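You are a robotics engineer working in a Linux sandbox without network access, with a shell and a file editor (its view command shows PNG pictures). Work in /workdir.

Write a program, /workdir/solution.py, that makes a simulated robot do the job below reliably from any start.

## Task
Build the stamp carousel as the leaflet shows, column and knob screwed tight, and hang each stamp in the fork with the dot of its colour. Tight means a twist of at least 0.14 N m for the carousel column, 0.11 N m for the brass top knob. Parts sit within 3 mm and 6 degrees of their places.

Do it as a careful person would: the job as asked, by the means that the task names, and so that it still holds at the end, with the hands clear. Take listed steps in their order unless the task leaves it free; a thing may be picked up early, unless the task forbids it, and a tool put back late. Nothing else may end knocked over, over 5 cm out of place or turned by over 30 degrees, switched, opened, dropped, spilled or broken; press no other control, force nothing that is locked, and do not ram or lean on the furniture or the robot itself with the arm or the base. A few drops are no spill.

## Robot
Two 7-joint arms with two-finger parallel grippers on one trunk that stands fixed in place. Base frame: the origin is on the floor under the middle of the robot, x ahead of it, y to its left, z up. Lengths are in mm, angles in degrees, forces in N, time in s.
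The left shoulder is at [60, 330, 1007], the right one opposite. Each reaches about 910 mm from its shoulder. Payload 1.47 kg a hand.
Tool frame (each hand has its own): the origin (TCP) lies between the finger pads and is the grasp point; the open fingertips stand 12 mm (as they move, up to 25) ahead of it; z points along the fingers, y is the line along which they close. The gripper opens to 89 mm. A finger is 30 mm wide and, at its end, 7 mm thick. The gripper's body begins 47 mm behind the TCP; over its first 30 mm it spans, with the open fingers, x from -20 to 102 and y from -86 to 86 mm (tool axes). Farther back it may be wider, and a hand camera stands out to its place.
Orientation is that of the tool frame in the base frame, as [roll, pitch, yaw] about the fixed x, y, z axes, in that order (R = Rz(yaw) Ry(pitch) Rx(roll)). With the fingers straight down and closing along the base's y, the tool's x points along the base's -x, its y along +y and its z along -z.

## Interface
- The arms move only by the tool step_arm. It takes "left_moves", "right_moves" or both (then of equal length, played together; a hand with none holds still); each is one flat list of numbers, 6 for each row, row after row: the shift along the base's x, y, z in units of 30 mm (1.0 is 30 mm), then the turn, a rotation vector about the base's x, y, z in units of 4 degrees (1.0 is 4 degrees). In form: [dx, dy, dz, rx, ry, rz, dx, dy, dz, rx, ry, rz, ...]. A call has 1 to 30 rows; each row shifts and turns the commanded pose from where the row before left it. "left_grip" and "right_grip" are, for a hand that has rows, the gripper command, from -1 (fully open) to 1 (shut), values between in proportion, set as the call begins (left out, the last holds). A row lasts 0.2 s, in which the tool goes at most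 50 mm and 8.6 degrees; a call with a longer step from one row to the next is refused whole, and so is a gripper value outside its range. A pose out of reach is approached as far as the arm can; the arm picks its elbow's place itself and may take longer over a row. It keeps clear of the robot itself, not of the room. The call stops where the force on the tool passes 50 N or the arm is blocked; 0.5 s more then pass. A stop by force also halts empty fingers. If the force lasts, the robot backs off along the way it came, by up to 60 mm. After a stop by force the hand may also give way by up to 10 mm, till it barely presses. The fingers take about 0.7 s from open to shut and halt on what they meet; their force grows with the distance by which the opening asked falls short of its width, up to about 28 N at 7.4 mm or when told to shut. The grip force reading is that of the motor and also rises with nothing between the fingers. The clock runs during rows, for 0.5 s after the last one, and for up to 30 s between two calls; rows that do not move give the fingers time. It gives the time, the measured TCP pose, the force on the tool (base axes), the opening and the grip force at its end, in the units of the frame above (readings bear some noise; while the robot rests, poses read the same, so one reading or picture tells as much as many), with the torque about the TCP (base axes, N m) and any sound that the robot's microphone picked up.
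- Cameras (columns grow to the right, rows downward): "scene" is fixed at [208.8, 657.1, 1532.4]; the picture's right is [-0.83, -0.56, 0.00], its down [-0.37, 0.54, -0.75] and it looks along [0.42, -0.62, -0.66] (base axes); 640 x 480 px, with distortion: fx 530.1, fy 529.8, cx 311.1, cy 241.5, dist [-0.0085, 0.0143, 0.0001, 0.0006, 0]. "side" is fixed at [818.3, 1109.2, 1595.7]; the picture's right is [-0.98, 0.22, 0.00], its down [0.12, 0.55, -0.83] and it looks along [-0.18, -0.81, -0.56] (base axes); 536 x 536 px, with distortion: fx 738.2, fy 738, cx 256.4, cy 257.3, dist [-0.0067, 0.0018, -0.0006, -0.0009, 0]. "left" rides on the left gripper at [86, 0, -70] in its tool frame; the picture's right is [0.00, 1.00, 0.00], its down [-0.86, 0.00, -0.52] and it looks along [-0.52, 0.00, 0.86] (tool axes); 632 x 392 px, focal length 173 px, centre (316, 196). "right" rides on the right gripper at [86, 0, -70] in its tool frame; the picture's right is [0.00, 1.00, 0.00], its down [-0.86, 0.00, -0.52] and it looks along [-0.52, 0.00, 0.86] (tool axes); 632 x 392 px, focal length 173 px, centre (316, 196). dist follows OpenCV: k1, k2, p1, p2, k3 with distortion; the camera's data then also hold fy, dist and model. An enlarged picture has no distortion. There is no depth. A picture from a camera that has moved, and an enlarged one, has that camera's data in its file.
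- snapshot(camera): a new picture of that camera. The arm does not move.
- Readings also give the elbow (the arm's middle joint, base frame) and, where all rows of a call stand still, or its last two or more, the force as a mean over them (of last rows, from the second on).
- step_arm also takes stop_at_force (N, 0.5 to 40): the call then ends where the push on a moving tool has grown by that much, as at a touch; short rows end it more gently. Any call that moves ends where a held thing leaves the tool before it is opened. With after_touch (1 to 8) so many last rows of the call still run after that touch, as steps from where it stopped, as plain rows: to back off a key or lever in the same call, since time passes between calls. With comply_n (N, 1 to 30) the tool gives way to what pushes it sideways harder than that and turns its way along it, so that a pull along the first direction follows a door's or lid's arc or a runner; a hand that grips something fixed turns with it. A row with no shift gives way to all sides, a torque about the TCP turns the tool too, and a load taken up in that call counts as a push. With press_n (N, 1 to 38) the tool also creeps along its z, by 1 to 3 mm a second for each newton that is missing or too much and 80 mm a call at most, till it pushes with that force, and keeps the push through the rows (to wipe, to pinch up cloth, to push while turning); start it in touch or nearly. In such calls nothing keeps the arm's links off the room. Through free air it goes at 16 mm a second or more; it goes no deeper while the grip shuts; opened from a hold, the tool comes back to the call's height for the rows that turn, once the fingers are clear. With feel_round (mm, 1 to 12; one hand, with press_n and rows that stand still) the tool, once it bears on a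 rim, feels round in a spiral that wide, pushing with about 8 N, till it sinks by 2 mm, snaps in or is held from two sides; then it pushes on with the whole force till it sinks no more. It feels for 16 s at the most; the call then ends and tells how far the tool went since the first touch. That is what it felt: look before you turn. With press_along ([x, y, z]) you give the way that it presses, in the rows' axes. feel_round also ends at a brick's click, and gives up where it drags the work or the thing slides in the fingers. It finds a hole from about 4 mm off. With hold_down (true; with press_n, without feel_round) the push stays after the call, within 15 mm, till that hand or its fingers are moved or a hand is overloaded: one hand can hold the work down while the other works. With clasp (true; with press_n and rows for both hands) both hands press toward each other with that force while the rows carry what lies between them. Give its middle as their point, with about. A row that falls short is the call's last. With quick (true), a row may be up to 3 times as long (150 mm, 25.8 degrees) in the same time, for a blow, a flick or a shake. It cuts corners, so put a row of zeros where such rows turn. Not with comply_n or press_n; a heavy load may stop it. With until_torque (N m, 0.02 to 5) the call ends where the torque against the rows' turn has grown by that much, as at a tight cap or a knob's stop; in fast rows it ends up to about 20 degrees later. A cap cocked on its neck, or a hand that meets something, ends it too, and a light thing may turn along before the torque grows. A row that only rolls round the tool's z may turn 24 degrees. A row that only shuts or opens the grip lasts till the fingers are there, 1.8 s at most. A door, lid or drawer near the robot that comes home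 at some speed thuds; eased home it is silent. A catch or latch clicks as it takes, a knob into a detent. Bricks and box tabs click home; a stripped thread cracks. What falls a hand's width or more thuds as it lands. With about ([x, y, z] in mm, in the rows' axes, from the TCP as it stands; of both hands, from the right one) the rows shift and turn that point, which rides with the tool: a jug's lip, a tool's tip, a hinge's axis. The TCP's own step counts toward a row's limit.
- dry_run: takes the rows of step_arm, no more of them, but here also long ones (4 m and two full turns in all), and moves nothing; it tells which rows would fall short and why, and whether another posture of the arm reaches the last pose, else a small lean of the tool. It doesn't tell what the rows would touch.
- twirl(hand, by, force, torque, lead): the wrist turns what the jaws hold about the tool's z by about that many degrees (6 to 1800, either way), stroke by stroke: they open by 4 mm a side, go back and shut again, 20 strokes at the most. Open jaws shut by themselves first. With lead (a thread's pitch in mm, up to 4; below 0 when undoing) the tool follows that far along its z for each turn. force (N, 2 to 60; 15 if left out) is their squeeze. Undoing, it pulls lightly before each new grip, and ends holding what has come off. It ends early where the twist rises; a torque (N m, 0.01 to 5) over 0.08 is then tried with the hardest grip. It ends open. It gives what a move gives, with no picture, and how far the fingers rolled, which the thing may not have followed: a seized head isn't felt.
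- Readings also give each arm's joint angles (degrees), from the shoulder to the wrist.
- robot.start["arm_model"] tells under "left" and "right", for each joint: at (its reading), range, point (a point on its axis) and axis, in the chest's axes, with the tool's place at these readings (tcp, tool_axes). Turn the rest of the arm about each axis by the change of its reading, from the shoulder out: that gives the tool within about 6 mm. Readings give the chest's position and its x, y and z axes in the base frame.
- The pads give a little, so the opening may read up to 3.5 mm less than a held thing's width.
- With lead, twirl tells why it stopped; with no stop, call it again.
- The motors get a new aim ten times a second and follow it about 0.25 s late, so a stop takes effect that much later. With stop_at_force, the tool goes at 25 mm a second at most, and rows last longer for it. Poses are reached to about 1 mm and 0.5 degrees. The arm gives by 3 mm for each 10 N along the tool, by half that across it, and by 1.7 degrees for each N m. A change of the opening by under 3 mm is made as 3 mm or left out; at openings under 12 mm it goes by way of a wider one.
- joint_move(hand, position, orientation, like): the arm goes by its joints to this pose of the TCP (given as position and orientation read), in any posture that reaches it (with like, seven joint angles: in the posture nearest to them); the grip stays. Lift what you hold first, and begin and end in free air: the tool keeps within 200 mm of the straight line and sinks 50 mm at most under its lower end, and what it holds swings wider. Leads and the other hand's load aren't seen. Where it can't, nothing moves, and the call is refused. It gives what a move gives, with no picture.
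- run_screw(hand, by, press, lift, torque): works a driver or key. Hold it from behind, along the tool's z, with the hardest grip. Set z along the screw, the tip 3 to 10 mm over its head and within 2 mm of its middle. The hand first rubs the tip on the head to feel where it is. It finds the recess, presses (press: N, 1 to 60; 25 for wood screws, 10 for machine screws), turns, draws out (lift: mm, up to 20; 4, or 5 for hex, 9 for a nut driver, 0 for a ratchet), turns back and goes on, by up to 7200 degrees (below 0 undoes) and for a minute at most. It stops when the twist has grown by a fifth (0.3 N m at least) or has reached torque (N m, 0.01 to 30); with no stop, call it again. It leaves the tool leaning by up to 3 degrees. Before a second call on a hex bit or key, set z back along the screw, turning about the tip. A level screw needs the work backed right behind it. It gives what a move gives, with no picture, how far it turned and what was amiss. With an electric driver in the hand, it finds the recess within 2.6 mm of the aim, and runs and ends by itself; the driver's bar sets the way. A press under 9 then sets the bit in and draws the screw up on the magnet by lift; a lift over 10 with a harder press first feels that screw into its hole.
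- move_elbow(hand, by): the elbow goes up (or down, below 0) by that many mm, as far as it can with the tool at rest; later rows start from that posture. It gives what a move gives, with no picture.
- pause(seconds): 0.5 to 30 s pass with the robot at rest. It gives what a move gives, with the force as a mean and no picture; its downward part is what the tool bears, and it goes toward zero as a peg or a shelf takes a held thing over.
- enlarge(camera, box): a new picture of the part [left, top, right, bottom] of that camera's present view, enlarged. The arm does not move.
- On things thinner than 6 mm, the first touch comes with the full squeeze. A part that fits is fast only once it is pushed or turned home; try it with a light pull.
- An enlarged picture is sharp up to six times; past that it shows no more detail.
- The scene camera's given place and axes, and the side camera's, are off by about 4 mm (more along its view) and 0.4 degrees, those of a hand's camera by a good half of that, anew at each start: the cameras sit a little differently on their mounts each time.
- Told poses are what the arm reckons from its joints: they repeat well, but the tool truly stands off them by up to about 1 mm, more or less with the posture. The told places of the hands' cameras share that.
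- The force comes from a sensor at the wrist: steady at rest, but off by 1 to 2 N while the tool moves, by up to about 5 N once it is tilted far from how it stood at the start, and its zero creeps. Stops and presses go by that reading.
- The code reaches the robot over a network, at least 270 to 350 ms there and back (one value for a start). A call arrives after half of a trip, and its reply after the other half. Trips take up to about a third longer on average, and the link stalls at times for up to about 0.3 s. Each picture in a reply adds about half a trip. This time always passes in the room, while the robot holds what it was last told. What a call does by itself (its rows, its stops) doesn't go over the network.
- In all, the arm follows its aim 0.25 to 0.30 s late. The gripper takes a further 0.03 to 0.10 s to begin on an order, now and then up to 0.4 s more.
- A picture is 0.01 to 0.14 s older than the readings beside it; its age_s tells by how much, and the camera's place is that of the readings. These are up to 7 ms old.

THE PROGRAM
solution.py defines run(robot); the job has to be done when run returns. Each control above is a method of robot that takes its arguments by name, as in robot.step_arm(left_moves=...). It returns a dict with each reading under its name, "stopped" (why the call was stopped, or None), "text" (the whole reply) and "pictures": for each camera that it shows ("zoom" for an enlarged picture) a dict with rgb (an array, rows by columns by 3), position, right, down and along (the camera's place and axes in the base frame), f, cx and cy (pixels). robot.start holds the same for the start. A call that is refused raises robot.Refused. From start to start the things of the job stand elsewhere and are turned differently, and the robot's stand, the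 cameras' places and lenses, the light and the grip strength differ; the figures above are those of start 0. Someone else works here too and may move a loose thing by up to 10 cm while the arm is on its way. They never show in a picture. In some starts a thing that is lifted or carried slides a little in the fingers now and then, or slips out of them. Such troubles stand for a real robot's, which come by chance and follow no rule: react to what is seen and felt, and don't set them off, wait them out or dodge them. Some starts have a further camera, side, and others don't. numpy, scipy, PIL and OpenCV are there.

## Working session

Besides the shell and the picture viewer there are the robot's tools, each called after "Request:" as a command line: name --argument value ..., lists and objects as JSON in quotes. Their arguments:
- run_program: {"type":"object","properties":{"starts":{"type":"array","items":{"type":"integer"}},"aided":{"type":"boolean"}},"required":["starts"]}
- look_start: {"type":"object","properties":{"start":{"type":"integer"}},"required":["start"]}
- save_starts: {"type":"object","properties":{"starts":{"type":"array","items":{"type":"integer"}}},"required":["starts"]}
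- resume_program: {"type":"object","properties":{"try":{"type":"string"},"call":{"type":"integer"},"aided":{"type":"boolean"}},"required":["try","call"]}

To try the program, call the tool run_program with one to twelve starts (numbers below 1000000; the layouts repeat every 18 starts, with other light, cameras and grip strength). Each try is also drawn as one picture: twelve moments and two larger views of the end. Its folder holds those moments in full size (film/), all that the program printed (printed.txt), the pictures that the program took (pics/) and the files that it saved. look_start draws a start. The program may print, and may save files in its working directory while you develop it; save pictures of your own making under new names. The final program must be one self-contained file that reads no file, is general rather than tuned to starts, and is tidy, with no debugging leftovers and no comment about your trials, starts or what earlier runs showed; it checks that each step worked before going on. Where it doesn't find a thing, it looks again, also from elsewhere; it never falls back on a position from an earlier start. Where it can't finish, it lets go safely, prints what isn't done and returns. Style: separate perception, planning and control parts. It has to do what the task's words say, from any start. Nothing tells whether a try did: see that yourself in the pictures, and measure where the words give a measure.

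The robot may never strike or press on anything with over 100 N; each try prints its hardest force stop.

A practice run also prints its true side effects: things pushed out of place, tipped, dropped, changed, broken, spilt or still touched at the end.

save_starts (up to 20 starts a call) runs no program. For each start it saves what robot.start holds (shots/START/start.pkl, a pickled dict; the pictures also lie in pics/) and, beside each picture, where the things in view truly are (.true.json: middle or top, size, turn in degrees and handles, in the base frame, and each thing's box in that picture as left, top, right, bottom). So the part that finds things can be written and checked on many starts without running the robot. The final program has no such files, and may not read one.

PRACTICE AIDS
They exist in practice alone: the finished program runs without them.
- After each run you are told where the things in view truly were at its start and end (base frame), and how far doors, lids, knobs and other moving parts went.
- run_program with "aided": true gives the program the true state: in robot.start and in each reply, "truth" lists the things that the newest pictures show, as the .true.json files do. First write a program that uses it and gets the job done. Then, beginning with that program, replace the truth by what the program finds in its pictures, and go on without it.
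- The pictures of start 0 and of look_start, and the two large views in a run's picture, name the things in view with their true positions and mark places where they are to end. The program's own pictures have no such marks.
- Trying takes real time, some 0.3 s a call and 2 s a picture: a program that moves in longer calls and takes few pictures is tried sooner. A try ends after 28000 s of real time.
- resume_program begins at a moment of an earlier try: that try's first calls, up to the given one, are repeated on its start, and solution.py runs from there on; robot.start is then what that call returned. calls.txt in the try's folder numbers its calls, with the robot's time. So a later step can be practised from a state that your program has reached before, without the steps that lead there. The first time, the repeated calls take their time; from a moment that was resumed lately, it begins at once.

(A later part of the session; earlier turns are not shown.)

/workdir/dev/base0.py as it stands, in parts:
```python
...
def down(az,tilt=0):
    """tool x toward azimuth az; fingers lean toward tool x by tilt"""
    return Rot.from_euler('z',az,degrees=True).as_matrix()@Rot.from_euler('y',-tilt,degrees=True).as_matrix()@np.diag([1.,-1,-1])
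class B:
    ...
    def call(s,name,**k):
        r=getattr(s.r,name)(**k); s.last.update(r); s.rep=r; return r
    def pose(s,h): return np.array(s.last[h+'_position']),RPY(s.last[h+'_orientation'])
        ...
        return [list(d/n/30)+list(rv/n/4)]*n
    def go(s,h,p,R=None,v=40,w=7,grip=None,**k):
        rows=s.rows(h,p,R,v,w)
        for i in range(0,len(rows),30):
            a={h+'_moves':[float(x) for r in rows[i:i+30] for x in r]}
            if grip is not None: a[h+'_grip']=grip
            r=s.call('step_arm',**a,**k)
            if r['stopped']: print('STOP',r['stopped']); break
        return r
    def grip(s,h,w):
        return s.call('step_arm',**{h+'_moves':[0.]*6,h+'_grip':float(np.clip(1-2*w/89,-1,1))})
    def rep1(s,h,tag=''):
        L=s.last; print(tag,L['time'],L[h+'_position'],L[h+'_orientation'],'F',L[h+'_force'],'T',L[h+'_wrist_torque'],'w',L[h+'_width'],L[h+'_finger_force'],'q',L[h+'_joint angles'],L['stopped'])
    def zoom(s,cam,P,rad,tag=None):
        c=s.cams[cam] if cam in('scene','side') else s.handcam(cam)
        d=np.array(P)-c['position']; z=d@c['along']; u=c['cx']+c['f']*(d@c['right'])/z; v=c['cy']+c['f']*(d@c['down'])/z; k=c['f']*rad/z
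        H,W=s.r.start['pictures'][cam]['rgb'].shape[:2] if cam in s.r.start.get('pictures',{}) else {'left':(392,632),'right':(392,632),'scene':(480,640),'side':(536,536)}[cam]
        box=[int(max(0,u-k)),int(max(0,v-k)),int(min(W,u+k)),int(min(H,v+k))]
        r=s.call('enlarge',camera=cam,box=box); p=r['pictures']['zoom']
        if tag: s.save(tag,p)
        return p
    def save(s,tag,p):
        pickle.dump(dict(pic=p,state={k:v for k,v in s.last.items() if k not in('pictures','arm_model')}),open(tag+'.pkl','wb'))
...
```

Request:
run_program --starts '[0]'

```text
start 0: the program ran to its end; ended at 310 s after 91 calls; force stops 0; side effects: none; picture: runs/003_start0/film.png
truly, at the start (base frame, mm): iron carousel foot middle [675.0, 92.0, 819.0], turned 159.0 degrees; carousel wheel middle [571.0, 346.0, 811.0], turned -111.0 degrees; red office stamp middle [589.0, -125.0, 837.0], turned -68.0 degrees; yellow office stamp middle [521.0, 45.0, 837.0], turned 61.0 degrees; green office stamp middle [586.0, -257.0, 837.0], turned 92.0 degrees; blue office stamp middle [708.0, -124.0, 837.0], turned -100.0 degrees; purple office stamp middle [733.0, -284.0, 837.0], turned 148.0 degrees; black office stamp middle [790.0, -194.0, 837.0], turned -102.0 degrees; carousel column middle [729.0, 321.0, 869.0], turned 5.0 degrees; brass top knob middle [761.0, 393.0, 813.0], turned 35.0 degrees
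truly, at the end (base frame, mm): iron carousel foot middle [675.0, 92.0, 819.0], turned 159.0 degrees; carousel wheel middle [571.0, 346.0, 811.0], turned -111.0 degrees; red office stamp middle [589.0, -125.0, 837.0], turned -68.0 degrees; yellow office stamp middle [521.0, 45.0, 837.0], turned 61.0 degrees; green office stamp middle [586.0, -257.0, 837.0], turned 92.0 degrees; blue office stamp middle [708.0, -124.0, 837.0], turned -100.0 degrees; purple office stamp middle [733.0, -284.0, 837.0], turned 148.0 degrees; black office stamp middle [790.0, -194.0, 837.0], turned -102.0 degrees; carousel column middle [729.0, 321.0, 869.0], turned 5.0 degrees; brass top knob middle [761.0, 393.0, 813.0], turned 35.0 degrees
0.0, 0.0] T [0.0, 0.02, 0.0] w 88.8 0.0 q [148.6, -102.8, -25.9, 108.2, -81.3, 154.5, -175.4] None
60 16.7 [456.2, 280.8, 1055.7] [-179.9, 0.0, 110.4] F [0.1, 0.1, 0.0] T [-0.01, 0.02, 0.0] w 60.0 0.1 q [148.6, -102.8, -25.9, 108.2, -81.3, 154.5, -175.4] None
40 19.0 [456.2, 280.8, 1055.7] [-179.9, 0.0, 110.4] F [0.0, -0.2, 0.1] T [0.03, 0.0, 0.0] w 40.0 0.1 q [148.6, -102.8, -25.9, 108.2, -81.3, 154.5, -175.4] None
22 21.3 [456.2, 280.8, 1055.7] [-179.9, 0.0, 110.4] F [0.2, -0.2, 0.0] T [0.03, 0.04, -0.01] w 22.0 0.1 q [148.6, -102.8, -25.9, 108.2, -81.3, 154.5, -175.4] None
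0 23.5 [456.2, 280.8, 1055.7] [-179.9, 0.0, 110.4] F [0.2, -0.1, -0.1] T [0.02, 0.03, 0.0] w 0.0 22.7 q [148.6, -102.8, -25.9, 108.2, -81.3, 154.5, -175.4] None
touch 0 78.9 [456.1, 281.0, 1054.4] [-179.9, 0.0, 110.4] F [0.1, -0.3, 0.2] T [0.04, 0.01, 0.0] w 0.0 22.4 q [149.3, -103.3, -25.2, 108.3, -81.9, 155.3, -175.2] None
time: 78.9
left_position: [456.1, 281.0, 1054.4]
left_orientation: [-179.9, 0.0, 110.4]
left_force: [0.1, -0.3, 0.2]
left_wrist_torque: [0.04, 0.01, 0.0]
left_width: 0.0
left_finger_force: 22.4
left_joint angles: [149.3, -103.3, -25.2, 108.3, -81.9, 155.3, -175.2]
left_elbow: [326.0, 462.1, 986.0]
right_position: [450.2, -349.4, 1119.6]
right_orientation: [-180.0, -0.1, 89.8]
right_force: [-0.1, 0.1, -0.1]
right_wrist_torque: [-0.01, -0.02, 0.0]
right_width: 88.8
right_finger_force: 0.2
right_joint angles: [54.6, -24.8, -44.0, 107.8, -16.8, 90.6, -76.6]
right_elbow: [38.1, -423.1, 1289.2]
left joints allow a turn about the tool's z of: [0.0, -360.0]
chest position: [0.1, 0.2, 1007.1]
chest axes: [[1.0, 0.0, 0.0], [0.0, 1.0, 0.0], [0.0, 0.0, 1.0]]
touch 22 134.6 [456.1, 281.0, 1054.4] [-179.9, 0.0, 110.4] F [0.0, -0.2, 0.2] T [0.03, -0.01, 0.0] w 22.0 0.1 q [149.3, -103.3, -25.2, 108.3, -81.9, 155.3, -175.2] None
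touch 40 190.3 [456.1, 281.0, 1054.4] [-179.9, 0.0, 110.4] F [-0.1, -0.3, 0.1] T [0.04, -0.02, 0.01] w 40.0 0.1 q [149.3, -103.3, -25.2, 108.3, -81.9, 155.3, -175.2] None
touch 60 246.0 [456.1, 281.0, 1054.4] [-179.9, 0.0, 110.4] F [0.0, -0.4, 0.4] T [0.05, 0.0, 0.0] w 60.0 0.1 q [149.3, -103.3, -25.2, 108.3, -81.9, 155.3, -175.2] None
touch 89 302.0 [456.1, 281.0, 1054.4] [-179.9, 0.0, 110.4] F [0.0, -0.3, 0.0] T [0.04, 0.0, 0.0] w 88.8 0.0 q [149.3, -103.3, -25.2, 108.3, -81.9, 155.3, -175.2] None
 307.1 [456.1, 281.0, 1054.4] [-179.9, 0.0, 110.4] F [0.0, -0.3, 0.4] T [0.04, 0.0, 0.0] w 88.8 0.1 q [149.3, -103.3, -25.2, 108.3, -81.9, 155.3, -175.2] None
```

```bash
cd /workdir; head -c 5000 runs/003_start0/printed.txt; ls runs/003_start0 runs/003_start0/pics | head -60
```

```text
/workdir/runs/003_start0 True
time: 3.4
left_position: [374.7, 116.2, 1074.3]
left_orientation: [-179.8, 0.3, -179.6]
left_force: [0.0, 0.1, 0.0]
left_wrist_torque: [-0.02, -0.01, 0.0]
left_width: 88.8
left_finger_force: 0.1
left_joint angles: [39.8, -19.4, -4.6, 118.8, -1.6, 80.2, -143.9]
left_elbow: [26.0, 364.1, 1301.1]
right_position: [449.9, -349.0, 1120.3]
right_orientation: [-180.0, -0.2, 89.7]
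right_force: [0.1, 0.2, 0.6]
right_wrist_torque: [-0.02, 0.02, 0.0]
right_width: 88.8
right_finger_force: 0.0
right_joint angles: [54.6, -24.8, -43.9, 107.8, -16.8, 90.6, -76.4]
right_elbow: [38.1, -423.1, 1289.2]
right joints allow a turn about the tool's z of: [260.0, -150.0]
chest position: [0.1, 0.3, 1007.1]
chest axes: [[1.0, 0.0, 0.0], [0.0, 1.0, -0.0001], [0.0, 0.0001, 1.0]] ['stopped', 'text', 'time', 'left_position', 'left_orientation', 'left_force', 'left_wrist_torque', 'left_width', 'left_finger_force', 'left_joint angles', 'left_elbow', 'right_position', 'right_orientation', 'right_force', 'right_wrist_torque', 'right_width', 'right_finger_force', 'right_joint angles', 'right_elbow', "right joints allow a turn about the tool's z of", 'chest position', 'chest axes', 'pictures'] 2.3271093368530273
 7.2 [455.7, 281.6, 1055.7] [-179.9, 0.0, 110.4] F [0.4, -0.2, 0.2] T [0.03, 0.05, -0.01] w 88.8 0.1 q [148.5, -102.8, -25.8, 108.2, -81.2, 154.6, -175.3] None
 9.1 [456.2, 280.7, 1055.6] [-179.9, 0.0, 110.4] F [0.1, 0.0, 0.0] T [-0.01, 0.02, 0.0] w 88.8 0.0 q [148.6, -102.8, -25.9, 108.1, -81.3, 154.5, -175.4] None
{'stopped': None, 'text': 'left hand would fall short: row 1, 2 (row 1: joint 7 at its end (1 is at the shoulder); short by 300.0 mm and 0.0 degrees; no clear posture reaches the last pose from here)', 'left hand would fall short': 'row 1, 2 (row 1: joint 7 at its end (1 is at the shoulder); short by 300.0 mm and 0.0 degrees; no clear posture reaches the last pose from here)', 'pictures': {}}
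{'stopped': None, 'text': 'left hand would fall short: row 1 (row 1: joint 7 at its end (1 is at the shoulder); short by 60.0 mm and 0.0 degrees; another posture of the arm reaches the last pose)', 'left hand would fall short': 'row 1 (row 1: joint 7 at its end (1 is at the shoulder); short by 60.0 mm and 0.0 degrees; another posture of the arm reaches the last pose)', 'pictures': {}}
taken ['stopped', 'text', 'taken', 'pictures']
 11.4 [456.2, 280.8, 1055.7] [-179.9, 0.0, 110.4] F [-0.1, 0.0, 0.0] T [0.0, -0.01, 0.0] w 88.8 0.1 q [148.6, -102.8, -25.9, 108.2, -81.3, 154.5, -175.4] None
 12.9 [456.2, 280.8, 1055.7] [-179.9, 0.0, 110.4] F [-0.2, 0.1, 0.3] T [-0.01, -0.02, 0.0] w 88.8 0.1 q [148.6, -102.8, -25.9, 108.2, -81.3, 154.5, -175.4] None
89 14.5 [456.2, 280.8, 1055.7] [-179.9, 0.0, 110.4] F [0.1, 0.0, 0.0] T [0.0, 0.02, 0.0] w 88.8 0.0 q [148.6, -102.8, -25.9, 108.2, -81.3, 154.5, -175.4] None
60 16.7 [456.2, 280.8, 1055.7] [-179.9, 0.0, 110.4] F [0.1, 0.1, 0.0] T [-0.01, 0.02, 0.0] w 60.0 0.1 q [148.6, -102.8, -25.9, 108.2, -81.3, 154.5, -175.4] None
40 19.0 [456.2, 280.8, 1055.7] [-179.9, 0.0, 110.4] F [0.0, -0.2, 0.1] T [0.03, 0.0, 0.0] w 40.0 0.1 q [148.6, -102.8, -25.9, 108.2, -81.3, 154.5, -175.4] None
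22 21.3 [456.2, 280.8, 1055.7] [-179.9, 0.0, 110.4] F [0.2, -0.2, 0.0] T [0.03, 0.04, -0.01] w 22.0 0.1 q [148.6, -102.8, -25.9, 108.2, -81.3, 154.5, -175.4] None
0 23.5 [456.2, 280.8, 1055.7] [-179.9, 0.0, 110.4] F [0.2, -0.1, -0.1] T [0.02, 0.03, 0.0] w 0.0 22.7 q [148.6, -102.8, -25.9, 108.2, -81.3, 154.5, -175.4] None
touch 0 78.9 [456.1, 281.0, 1054.4] [-179.9, 0.0, 110.4] F [0.1, -0.3, 0.2] T [0.04, 0.01, 0.0] w 0.0 22.4 q [149.3, -103.3, -25.2, 108.3, -81.9, 155.3, -175.2] None
time: 78.9
left_position: [456.1, 281.0, 1054.4]
left_orientation: [-179.9, 0.0, 110.4]
left_force: [0.1, -0.3, 0.2]
left_wrist_torque: [0.04, 0.01, 0.0]
left_width: 0.0
left_finger_force: 22.4
left_joint angles: [149.3, -103.3, -25.2, 108.3, -81.9, 155.3, -175.2]
left_elbow: [326.0, 462.1, 986.0]
right_position: [450.2, -349.4, 1119.6]
right_orientation: [-180.0, -0.1, 89.8]
right_force: [-0.1, 0.1, -0.1]
right_wrist_torque: [-0.01, -0.02, 0.0]
right_width: 88.8
right_finger_force: 0.2
right_joint angles: [54.6, -24.8, -44.0, 107.8, -16.8, 90.6, -76.6]
right_elbow: [38.1, -423.1, 1289.2]
left joints allow a turn about the tool's z of: [0.0, -360.0]
chest position: [0.1, 0.2, 1007.1]
chest axes: [[1.0, 0.0, 0.0], [0.0, 1.0, 0.0], [0.0, 0.0, 1.0]]
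touch 22 134.6 [456.1, 281.0, 1054.4] [-179.9, 0.0, 110.4] F [0.0, -0.2, 0.2] T [0.03, -0.01, 0.0] w 22.0 0.1 q [149.3, -103.3, -25.2, 108.3, -81.9, 155.3, -175.2] None
touch 40 190.3 [456.1, 281.0, 1054.4] [-179.9, 0.0, 110.4] F [-0.1, -0.3, 0.1] T [0.04, -0.02, 0.01] w 40.0 0.1 q [149.3, -103.3, -25.2, 108.3, -81.9, 155.3, -175.2] None
touch 60 246.0 [456.1, 281.0, 1054.4] [-179.9, 0.0, 110.4] F [0.0, -0.4, 0.4] T [0.05, 0.0, 0.0] w 60.0 0.1 q [149.3, -103.3, -25.2, 108.3, -81.9, 155.3, -175.2] None
touch 89 302.0 [456.1, 281.0, 1054.4] [-179.9, 0.0, 110.4] F [0.0, -0.3, runs/003_start0:
calls.txt
far_col.pkl
far_foot.pkl
far_knob.pkl
far_wheel.pkl
film
film.png
g_side_x.pkl
g_side_y.pkl
g_w0.pkl
g_w22.pkl
g_w40.pkl
g_w60.pkl
g_w89.pkl
h_w0.pkl
h_w22.pkl
h_w40.pkl
h_w60.pkl
h_w89.pkl
pics
printed.txt
snap.pkl
snap2.pkl
solution.py
wheel1.pkl
wheel2.pkl
wheel3.pkl

runs/003_start0/pics:
000_left.json
000_left.png
000_right.json
000_right.png
000_scene.json
000_scene.png
000_side.json
000_side.png
007_left.json
007_left.png
009_zoom.json
009_zoom.png
012_zoom.json
012_zoom.png
014_zoom.json
014_zoom.png
015_left.json
015_left.png
017_zoom.json
017_zoom.png
018_left.json
018_left.png
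021_zoom.json
021_zoom.png
022_left.json
022_left.png
024_zoom.json
024_zoom.png
025_left.json
025_left.png
```

```bash
cd /workdir; python3 - <<'E'
s=open('dev/base0.py').read()
s=s.replace('''    def go(s,h,p,R=None,v=40,w=7,grip=None,**k):
        rows=s.rows(h,p,R,v,w)
''','''    def rel(s,h,p,R):
        sh=np.array([60,330 if h=='left' else -330]); d=np.array(p[:2])-sh
        az=np.degrees(np.arctan2(R[0,1],-R[1,1])); 
        return (az-np.degrees(np.arctan2(d[1],d[0]))+180)%360-180+np.degrees(np.arctan2(d[1],d[0]))
    def mv(s,h,p,az,tilt=0,v=40,w=7,grip=None,**k):
        p0,R0=s.pose(h); a0=s.rel(h,p0,R0); a1=s.rel(h,p,down(az,tilt))
        t0=np.degrees(np.arcsin(R0[2,0])); d=np.array(p)-p0
        n=int(max(1,np.ceil(np.linalg.norm(d)/v),np.ceil(np.hypot(a1-a0,tilt-t0)/w)))
        rows=[];Rp=R0
        for i in range(1,n+1):
            Ri=down(a0+(a1-a0)*i/n,t0+(tilt-t0)*i/n); rows.append(list(d/n/30)+list(Rot.from_matrix(Ri@Rp.T).as_rotvec(degrees=True)/4)); Rp=Ri
        return s.play(h,rows,grip,**k)
    def go(s,h,p,R=None,v=40,w=7,grip=None,**k):
        return s.play(h,s.rows(h,p,R,v,w),grip,**k)
    def play(s,h,rows,grip=None,**k):
''')
open('dev/base0.py','w').write(s)
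E
cat > dev/e1.py <<'E'
def run(robot):
    b=B(robot); b.cams=robot.start['pictures']
    b.mv('right',[450,-350,1120],0); b.rep1('right')
    b.mv('left',[500,400,1050],0); b.rep1('left')
    r=b.call('dry_run',left_moves=[10,0,0,0,0,0,2,0,0,0,0,0]); print(r['text'])
    r=b.call('dry_run',left_moves=[1,0,0,0,0,0]*12); print(r['text'])
    r=b.call('dry_run',left_moves=[2,0,0,0,0,0]); print(r)
    b.mv('left',[560,480,900],-12.6); b.rep1('left')
    P=b.pose('left')[0]
    b.zoom('side',P+[30,0,90],150,'g_side_x')
    b.mv('left',[560,480,900],-102.6); b.rep1('left')
    b.zoom('side',P+[0,0,90],150,'g_side_y')
    for w in (89,60,40,22,0):
        b.grip('left',w); b.rep1('left',w)
        b.zoom('side',P+[0,0,20],75,f'g_w{w}')
        b.save(f'h_w{w}',b.call('snapshot',camera='left')['pictures']['left'])
    for w in (0,22,40,60,89):
        b.grip('left',w)
        b.mv('left',[560,480,832],-102.6)
        r=b.go('left',[560,480,805],None,v=1.0,stop_at_force=3); b.rep1('left',f'touch {w}')
        b.go('left',[560,480,840],None)
    b.mv('left',[560,400,1000],0,0)
    b.mv('left',[520,346,880],0,31); b.rep1('left')
    b.zoom('left',[571,346,803],85,'wheel1')
    b.zoom('left',[571,346,810],25,'wheel2')
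    b.save('snap2',b.call('snapshot',camera='left')['pictures']['left'])
    b.mv('left',[560,300,1050],0,31); b.rep1('left')
    b.save('snap3',b.call('snapshot',camera='left')['pictures']['left'])
    b.mv('left',[560,300,1050],0,0); b.rep1('left')
    b.save('snap4',b.call('snapshot',camera='left')['pictures']['left'])
    b.mv('left',[560,300,1050],0,55); b.rep1('left')
    b.save('snap5',b.call('snapshot',camera='left')['pictures']['left'])
    b.mv('left',[480,330,1050],0)
E
cat dev/base0.py dev/e1.py > solution.py
```

```text
(no output)
```

Request:
run_program --starts '[0]' --aided true

```text
start 0: the program ran to its end; ended at 82 s after 56 calls; force stops 0; side effects: none; picture: runs/004_start0/film.png
truly, at the start (base frame, mm): iron carousel foot middle [675.0, 92.0, 819.0], turned 159.0 degrees; carousel wheel middle [571.0, 346.0, 811.0], turned -111.0 degrees; red office stamp middle [589.0, -125.0, 837.0], turned -68.0 degrees; yellow office stamp middle [521.0, 45.0, 837.0], turned 61.0 degrees; green office stamp middle [586.0, -257.0, 837.0], turned 92.0 degrees; blue office stamp middle [708.0, -124.0, 837.0], turned -100.0 degrees; purple office stamp middle [733.0, -284.0, 837.0], turned 148.0 degrees; black office stamp middle [790.0, -194.0, 837.0], turned -102.0 degrees; carousel column middle [729.0, 321.0, 869.0], turned 5.0 degrees; brass top knob middle [761.0, 393.0, 813.0], turned 35.0 degrees
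truly, at the end (base frame, mm): iron carousel foot middle [675.0, 92.0, 819.0], turned 159.0 degrees; carousel wheel middle [571.0, 346.0, 811.0], turned -111.0 degrees; red office stamp middle [589.0, -125.0, 837.0], turned -68.0 degrees; yellow office stamp middle [521.0, 45.0, 837.0], turned 61.0 degrees; green office stamp middle [586.0, -257.0, 837.0], turned 92.0 degrees; blue office stamp middle [708.0, -124.0, 837.0], turned -100.0 degrees; purple office stamp middle [733.0, -284.0, 837.0], turned 148.0 degrees; black office stamp middle [790.0, -194.0, 837.0], turned -102.0 degrees; carousel column middle [729.0, 321.0, 869.0], turned 5.0 degrees; brass top knob middle [761.0, 393.0, 813.0], turned 35.0 degrees
truly, parts that move: top card drawer slides from 0 (shut) to 336 (open) mm: 0 at the start, 0 to 0 on the way, 0 at the end; third card drawer slides from 0 (shut) to 336 (open) mm: 0 at the start, 0 to 0 on the way, 0 at the end; top tissue drawer slides from 0 (shut) to 336 (open) mm: 0 at the start, 0 to 0 on the way, 0 at the end
n the tool changed by as much as was asked; the commanded pose now lies on the row's line, as far along as the tool got
touch 22 41.9 [559.9, 480.2, 826.3] [179.8, 0.0, -102.6] F [-0.1, 0.0, 0.4] T [0.02, 0.02, 0.0] w 22.0 0.0 q [-13.3, 20.4, -3.6, 115.1, 1.6, 44.6, -120.4] stopped in row 9 (left hand): the force on the tool changed by as much as was asked; the commanded pose now lies on the row's line, as far along as the tool got
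STOP stopped in row 9 (left hand): the force on the tool changed by as much as was asked; the commanded pose now lies on the row's line, as far along as the tool got
touch 40 48.0 [560.6, 480.2, 825.0] [-179.8, -0.3, -102.6] F [-0.1, -0.2, 0.4] T [0.04, -0.02, -0.01] w 40.0 0.1 q [-13.7, 20.5, -3.3, 115.3, 2.1, 44.2, -120.9] stopped in row 9 (left hand): the force on the tool changed by as much as was asked; the commanded pose now lies on the row's line, as far along as the tool got
STOP stopped in row 14 (left hand): the force on the tool changed by as much as was asked; the commanded pose now lies on the row's line, as far along as the tool got
touch 60 54.9 [560.0, 480.0, 822.1] [179.9, 0.1, -102.6] F [-0.4, -0.2, 0.7] T [0.04, -0.03, 0.01] w 60.0 0.0 q [-13.6, 20.8, -3.2, 115.4, 1.5, 43.8, -120.3] stopped in row 14 (left hand): the force on the tool changed by as much as was asked; the commanded pose now lies on the row's line, as far along as the tool got
STOP stopped in row 21 (left hand): the force on the tool changed by as much as was asked; the commanded pose now lies on the row's line, as far along as the tool got
touch 89 63.5 [559.7, 480.1, 813.5] [180.0, 0.1, -102.6] F [-0.4, -0.1, 0.6] T [0.03, -0.04, 0.01] w 88.8 0.1 q [-13.8, 21.7, -3.0, 115.7, 1.5, 42.6, -120.3] stopped in row 21 (left hand): the force on the tool changed by as much as was asked; the commanded pose now lies on the row's line, as far along as the tool got
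 70.4 [520.1, 346.1, 879.7] [179.7, -30.9, 0.1] F [-0.4, -0.8, -0.4] T [0.11, -0.07, 0.07] w 88.8 0.1 q [6.0, -5.7, -6.9, 153.9, 8.6, 0.9, -9.6] None
 73.6 [559.6, 300.3, 1050.2] [180.0, -30.9, 0.0] F [0.0, -0.4, -0.4] T [0.06, -0.03, 0.05] w 88.8 0.1 q [0.6, -16.6, 3.1, 132.5, -1.9, 33.3, 5.1] None
 76.0 [560.7, 299.7, 1050.5] [-179.8, 0.0, 0.0] F [0.2, -0.5, 0.4] T [0.06, 0.03, -0.01] w 88.8 0.0 q [0.9, 4.2, 2.8, 98.2, -0.4, 77.5, 3.8] None
 79.0 [560.2, 299.0, 1049.3] [179.5, -54.9, 0.5] F [-0.3, -0.4, -0.9] T [0.03, -0.12, 0.05] w 88.8 0.2 q [-8.0, -20.5, 10.2, 151.8, -7.8, -6.6, 11.9] None
```

```bash
cd /workdir; cat runs/004_start0/printed.txt | cut -c1-330
```

```text
 6.0 [450.0, -351.4, 1121.5] [-180.0, -0.1, 0.0] F [-0.2, 0.2, 0.2] T [-0.03, -0.03, 0.0] w 88.8 0.0 q [39.2, -20.3, -33.6, 108.0, -11.1, 89.0, 7.5] None
 12.0 [499.7, 399.3, 1051.2] [179.9, 0.0, 0.3] F [0.2, 0.0, 0.2] T [0.02, 0.04, -0.01] w 88.8 0.1 q [2.5, -6.7, -10.8, 110.3, -1.2, 76.4, -7.6] None
left hand would fall short: row 1, 2 (row 1: the arm is stretched; short by 87.0 mm and 0.0 degrees; no clear posture reaches the last pose from here)
left hand would fall short: row 8, 9, 10, 11, 12 (row 8: the arm is stretched; short by 27.0 mm and 0.0 degrees; no clear posture reaches the last pose from here)
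{'stopped': None, 'text': 'every row is in reach', 'every row is in reach': '', 'truth': [{'name': 'iron carousel foot', 'centre': [675.0, 92.0, 819.0], 'size': [128.0, 128.0, 38.0], 'yaw': 159.0, 'tilt': 0, 'foot_top_z': [800.0, 838.0]}, {'name': 'carousel wheel', 'centre': [571.0, 346.0, 811.0], 'size': [150.0, 149.0, 21.0], '
 14.9 [559.9, 480.3, 900.3] [-179.9, -0.1, -12.9] F [0.1, -0.1, 0.4] T [0.02, 0.01, 0.0] w 88.8 0.1 q [-3.3, 14.1, -14.4, 111.2, 4.2, 55.1, -32.7] None
 18.9 [559.8, 479.9, 900.1] [-179.9, 0.1, -102.7] F [0.1, -0.2, 0.1] T [0.04, 0.03, -0.01] w 88.8 0.1 q [-12.8, 13.7, -4.2, 111.3, 1.1, 54.9, -120.2] None
89 20.5 [560.0, 480.0, 900.0] [-179.9, 0.1, -102.6] F [0.2, -0.3, 0.2] T [0.06, 0.04, -0.01] w 88.8 0.1 q [-12.7, 13.7, -4.2, 111.3, 1.1, 54.9, -120.0] None
60 22.7 [560.0, 480.1, 900.1] [-179.9, 0.1, -102.6] F [0.1, -0.1, 0.0] T [0.02, 0.02, -0.01] w 60.0 0.0 q [-12.7, 13.7, -4.2, 111.3, 1.1, 54.9, -120.0] None
40 25.0 [560.0, 480.0, 900.1] [-179.9, 0.1, -102.6] F [0.1, -0.3, 0.1] T [0.04, 0.02, -0.01] w 40.0 0.0 q [-12.7, 13.7, -4.2, 111.3, 1.1, 54.9, -120.0] None
22 27.4 [560.0, 480.1, 900.1] [-179.9, 0.1, -102.6] F [0.3, 0.0, 0.0] T [0.01, 0.05, -0.01] w 22.0 0.0 q [-12.7, 13.7, -4.2, 111.3, 1.1, 54.9, -120.0] None
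0 30.0 [560.0, 480.1, 900.1] [-179.9, 0.1, -102.6] F [0.2, -0.4, 0.3] T [0.06, 0.04, -0.01] w 0.0 22.7 q [-12.7, 13.7, -4.2, 111.3, 1.1, 54.9, -120.0] None
STOP stopped in row 8 (left hand): the force on the tool changed by as much as was asked; the commanded pose now lies on the row's line, as far along as the tool got
touch 0 35.9 [560.1, 479.7, 825.4] [179.8, 0.0, -102.6] F [0.0, -0.2, 0.2] T [0.03, -0.01, 0.0] w 0.0 22.7 q [-13.1, 20.6, -3.7, 115.1, 1.7, 44.5, -120.4] stopped in row 8 (left hand): the force on the tool changed by as much as was asked; the commanded pose now lies on the row's line, as far along as the tool got
STOP stopped in row 9 (left hand): the force on the tool changed by as much as was asked; the commanded pose now lies on the row's line, as far along as the tool got
touch 22 41.9 [559.9, 480.2, 826.3] [179.8, 0.0, -102.6] F [-0.1, 0.0, 0.4] T [0.02, 0.02, 0.0] w 22.0 0.0 q [-13.3, 20.4, -3.6, 115.1, 1.6, 44.6, -120.4] stopped in row 9 (left hand): the force on the tool changed by as much as was asked; the commanded pose now lies on the row's line, as far along as the tool got
STOP stopped in row 9 (left hand): the force on the tool changed by as much as was asked; the commanded pose now lies on the row's line, as far along as the tool got
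touch 40 48.0 [560.6, 480.2, 825.0] [-179.8, -0.3, -102.6] F [-0.1, -0.2, 0.4] T [0.04, -0.02, -0.01] w 40.0 0.1 q [-13.7, 20.5, -3.3, 115.3, 2.1, 44.2, -120.9] stopped in row 9 (left hand): the force on the tool changed by as much as was asked; the commanded pose now lies on the row's line, as far along as the tool got
STOP stopped in row 14 (left hand): the force on the tool changed by as much as was asked; the commanded pose now lies on the row's line, as far along as the tool got
touch 60 54.9 [560.0, 480.0, 822.1] [179.9, 0.1, -102.6] F [-0.4, -0.2, 0.7] T [0.04, -0.03, 0.01] w 60.0 0.0 q [-13.6, 20.8, -3.2, 115.4, 1.5, 43.8, -120.3] stopped in row 14 (left hand): the force on the tool changed by as much as was asked; the commanded pose now lies on the row's line, as far along as the tool got
STOP stopped in row 21 (left hand): the force on the tool changed by as much as was asked; the commanded pose now lies on the row's line, as far along as the tool got
touch 89 63.5 [559.7, 480.1, 813.5] [180.0, 0.1, -102.6] F [-0.4, -0.1, 0.6] T [0.03, -0.04, 0.01] w 88.8 0.1 q [-13.8, 21.7, -3.0, 115.7, 1.5, 42.6, -120.3] stopped in row 21 (left hand): the force on the tool changed by as much as was asked; the commanded pose now lies on the row's line, as far along as the tool got
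 70.4 [520.1, 346.1, 879.7] [179.7, -30.9, 0.1] F [-0.4, -0.8, -0.4] T [0.11, -0.07, 0.07] w 88.8 0.1 q [6.0, -5.7, -6.9, 153.9, 8.6, 0.9, -9.6] None
 73.6 [559.6, 300.3, 1050.2] [180.0, -30.9, 0.0] F [0.0, -0.4, -0.4] T [0.06, -0.03, 0.05] w 88.8 0.1 q [0.6, -16.6, 3.1, 132.5, -1.9, 33.3, 5.1] None
 76.0 [560.7, 299.7, 1050.5] [-179.8, 0.0, 0.0] F [0.2, -0.5, 0.4] T [0.06, 0.03, -0.01] w 88.8 0.0 q [0.9, 4.2, 2.8, 98.2, -0.4, 77.5, 3.8] None
 79.0 [560.2, 299.0, 1049.3] [179.5, -54.9, 0.5] F [-0.3, -0.4, -0.9] T [0.03, -0.12, 0.05] w 88.8 0.2 q [-8.0, -20.5, 10.2, 151.8, -7.8, -6.6, 11.9] None
```

```bash
cd /workdir; cat > tools/v.py <<'E'
import pickle,sys,cv2,numpy as np
def load(f):
    if f.endswith('.pkl'):
        d=pickle.load(open(f,'rb')); return d['pic']['rgb'][:,:,::-1].copy()
    return cv2.imread(f)
def tile(ims,cols,out,scale=1,gain=1):
    H=max(i.shape[0] for i in ims);W=max(i.shape[1] for i in ims)
    rows=(len(ims)+cols-1)//cols; o=np.zeros((rows*H,cols*W,3),np.uint8)
    for k,i in enumerate(ims): o[k//cols*H:k//cols*H+i.shape[0],k%cols*W:k%cols*W+i.shape[1]]=i
    if gain!=1: o=(255*(o/255.)**(1/gain)).astype(np.uint8)
    if scale!=1:o=cv2.resize(o,None,fx=scale,fy=scale,interpolation=cv2.INTER_AREA if scale<1 else cv2.INTER_CUBIC)
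    cv2.imwrite(out,o)
if __name__=='__main__':
    out,cols,scale,gain=sys.argv[1:5]
    tile([load(f) for f in sys.argv[5:]],int(cols),out,float(scale),float(gain))
E
R=runs/004_start0; python3 tools/v.py view/a.png 3 1 1.7 $R/g_side_x.pkl $R/g_side_y.pkl $R/g_w89.pkl $R/g_w60.pkl $R/g_w22.pkl $R/g_w0.pkl;  python3 tools/v.py view/b.png 3 1 1 $R/h_w89.pkl $R/h_w22.pkl $R/snap2.pkl $R/wheel1.pkl $R/wheel2.pkl $R/snap3.pkl $R/snap4.pkl $R/snap5.pkl
```

```text
(no output)
```

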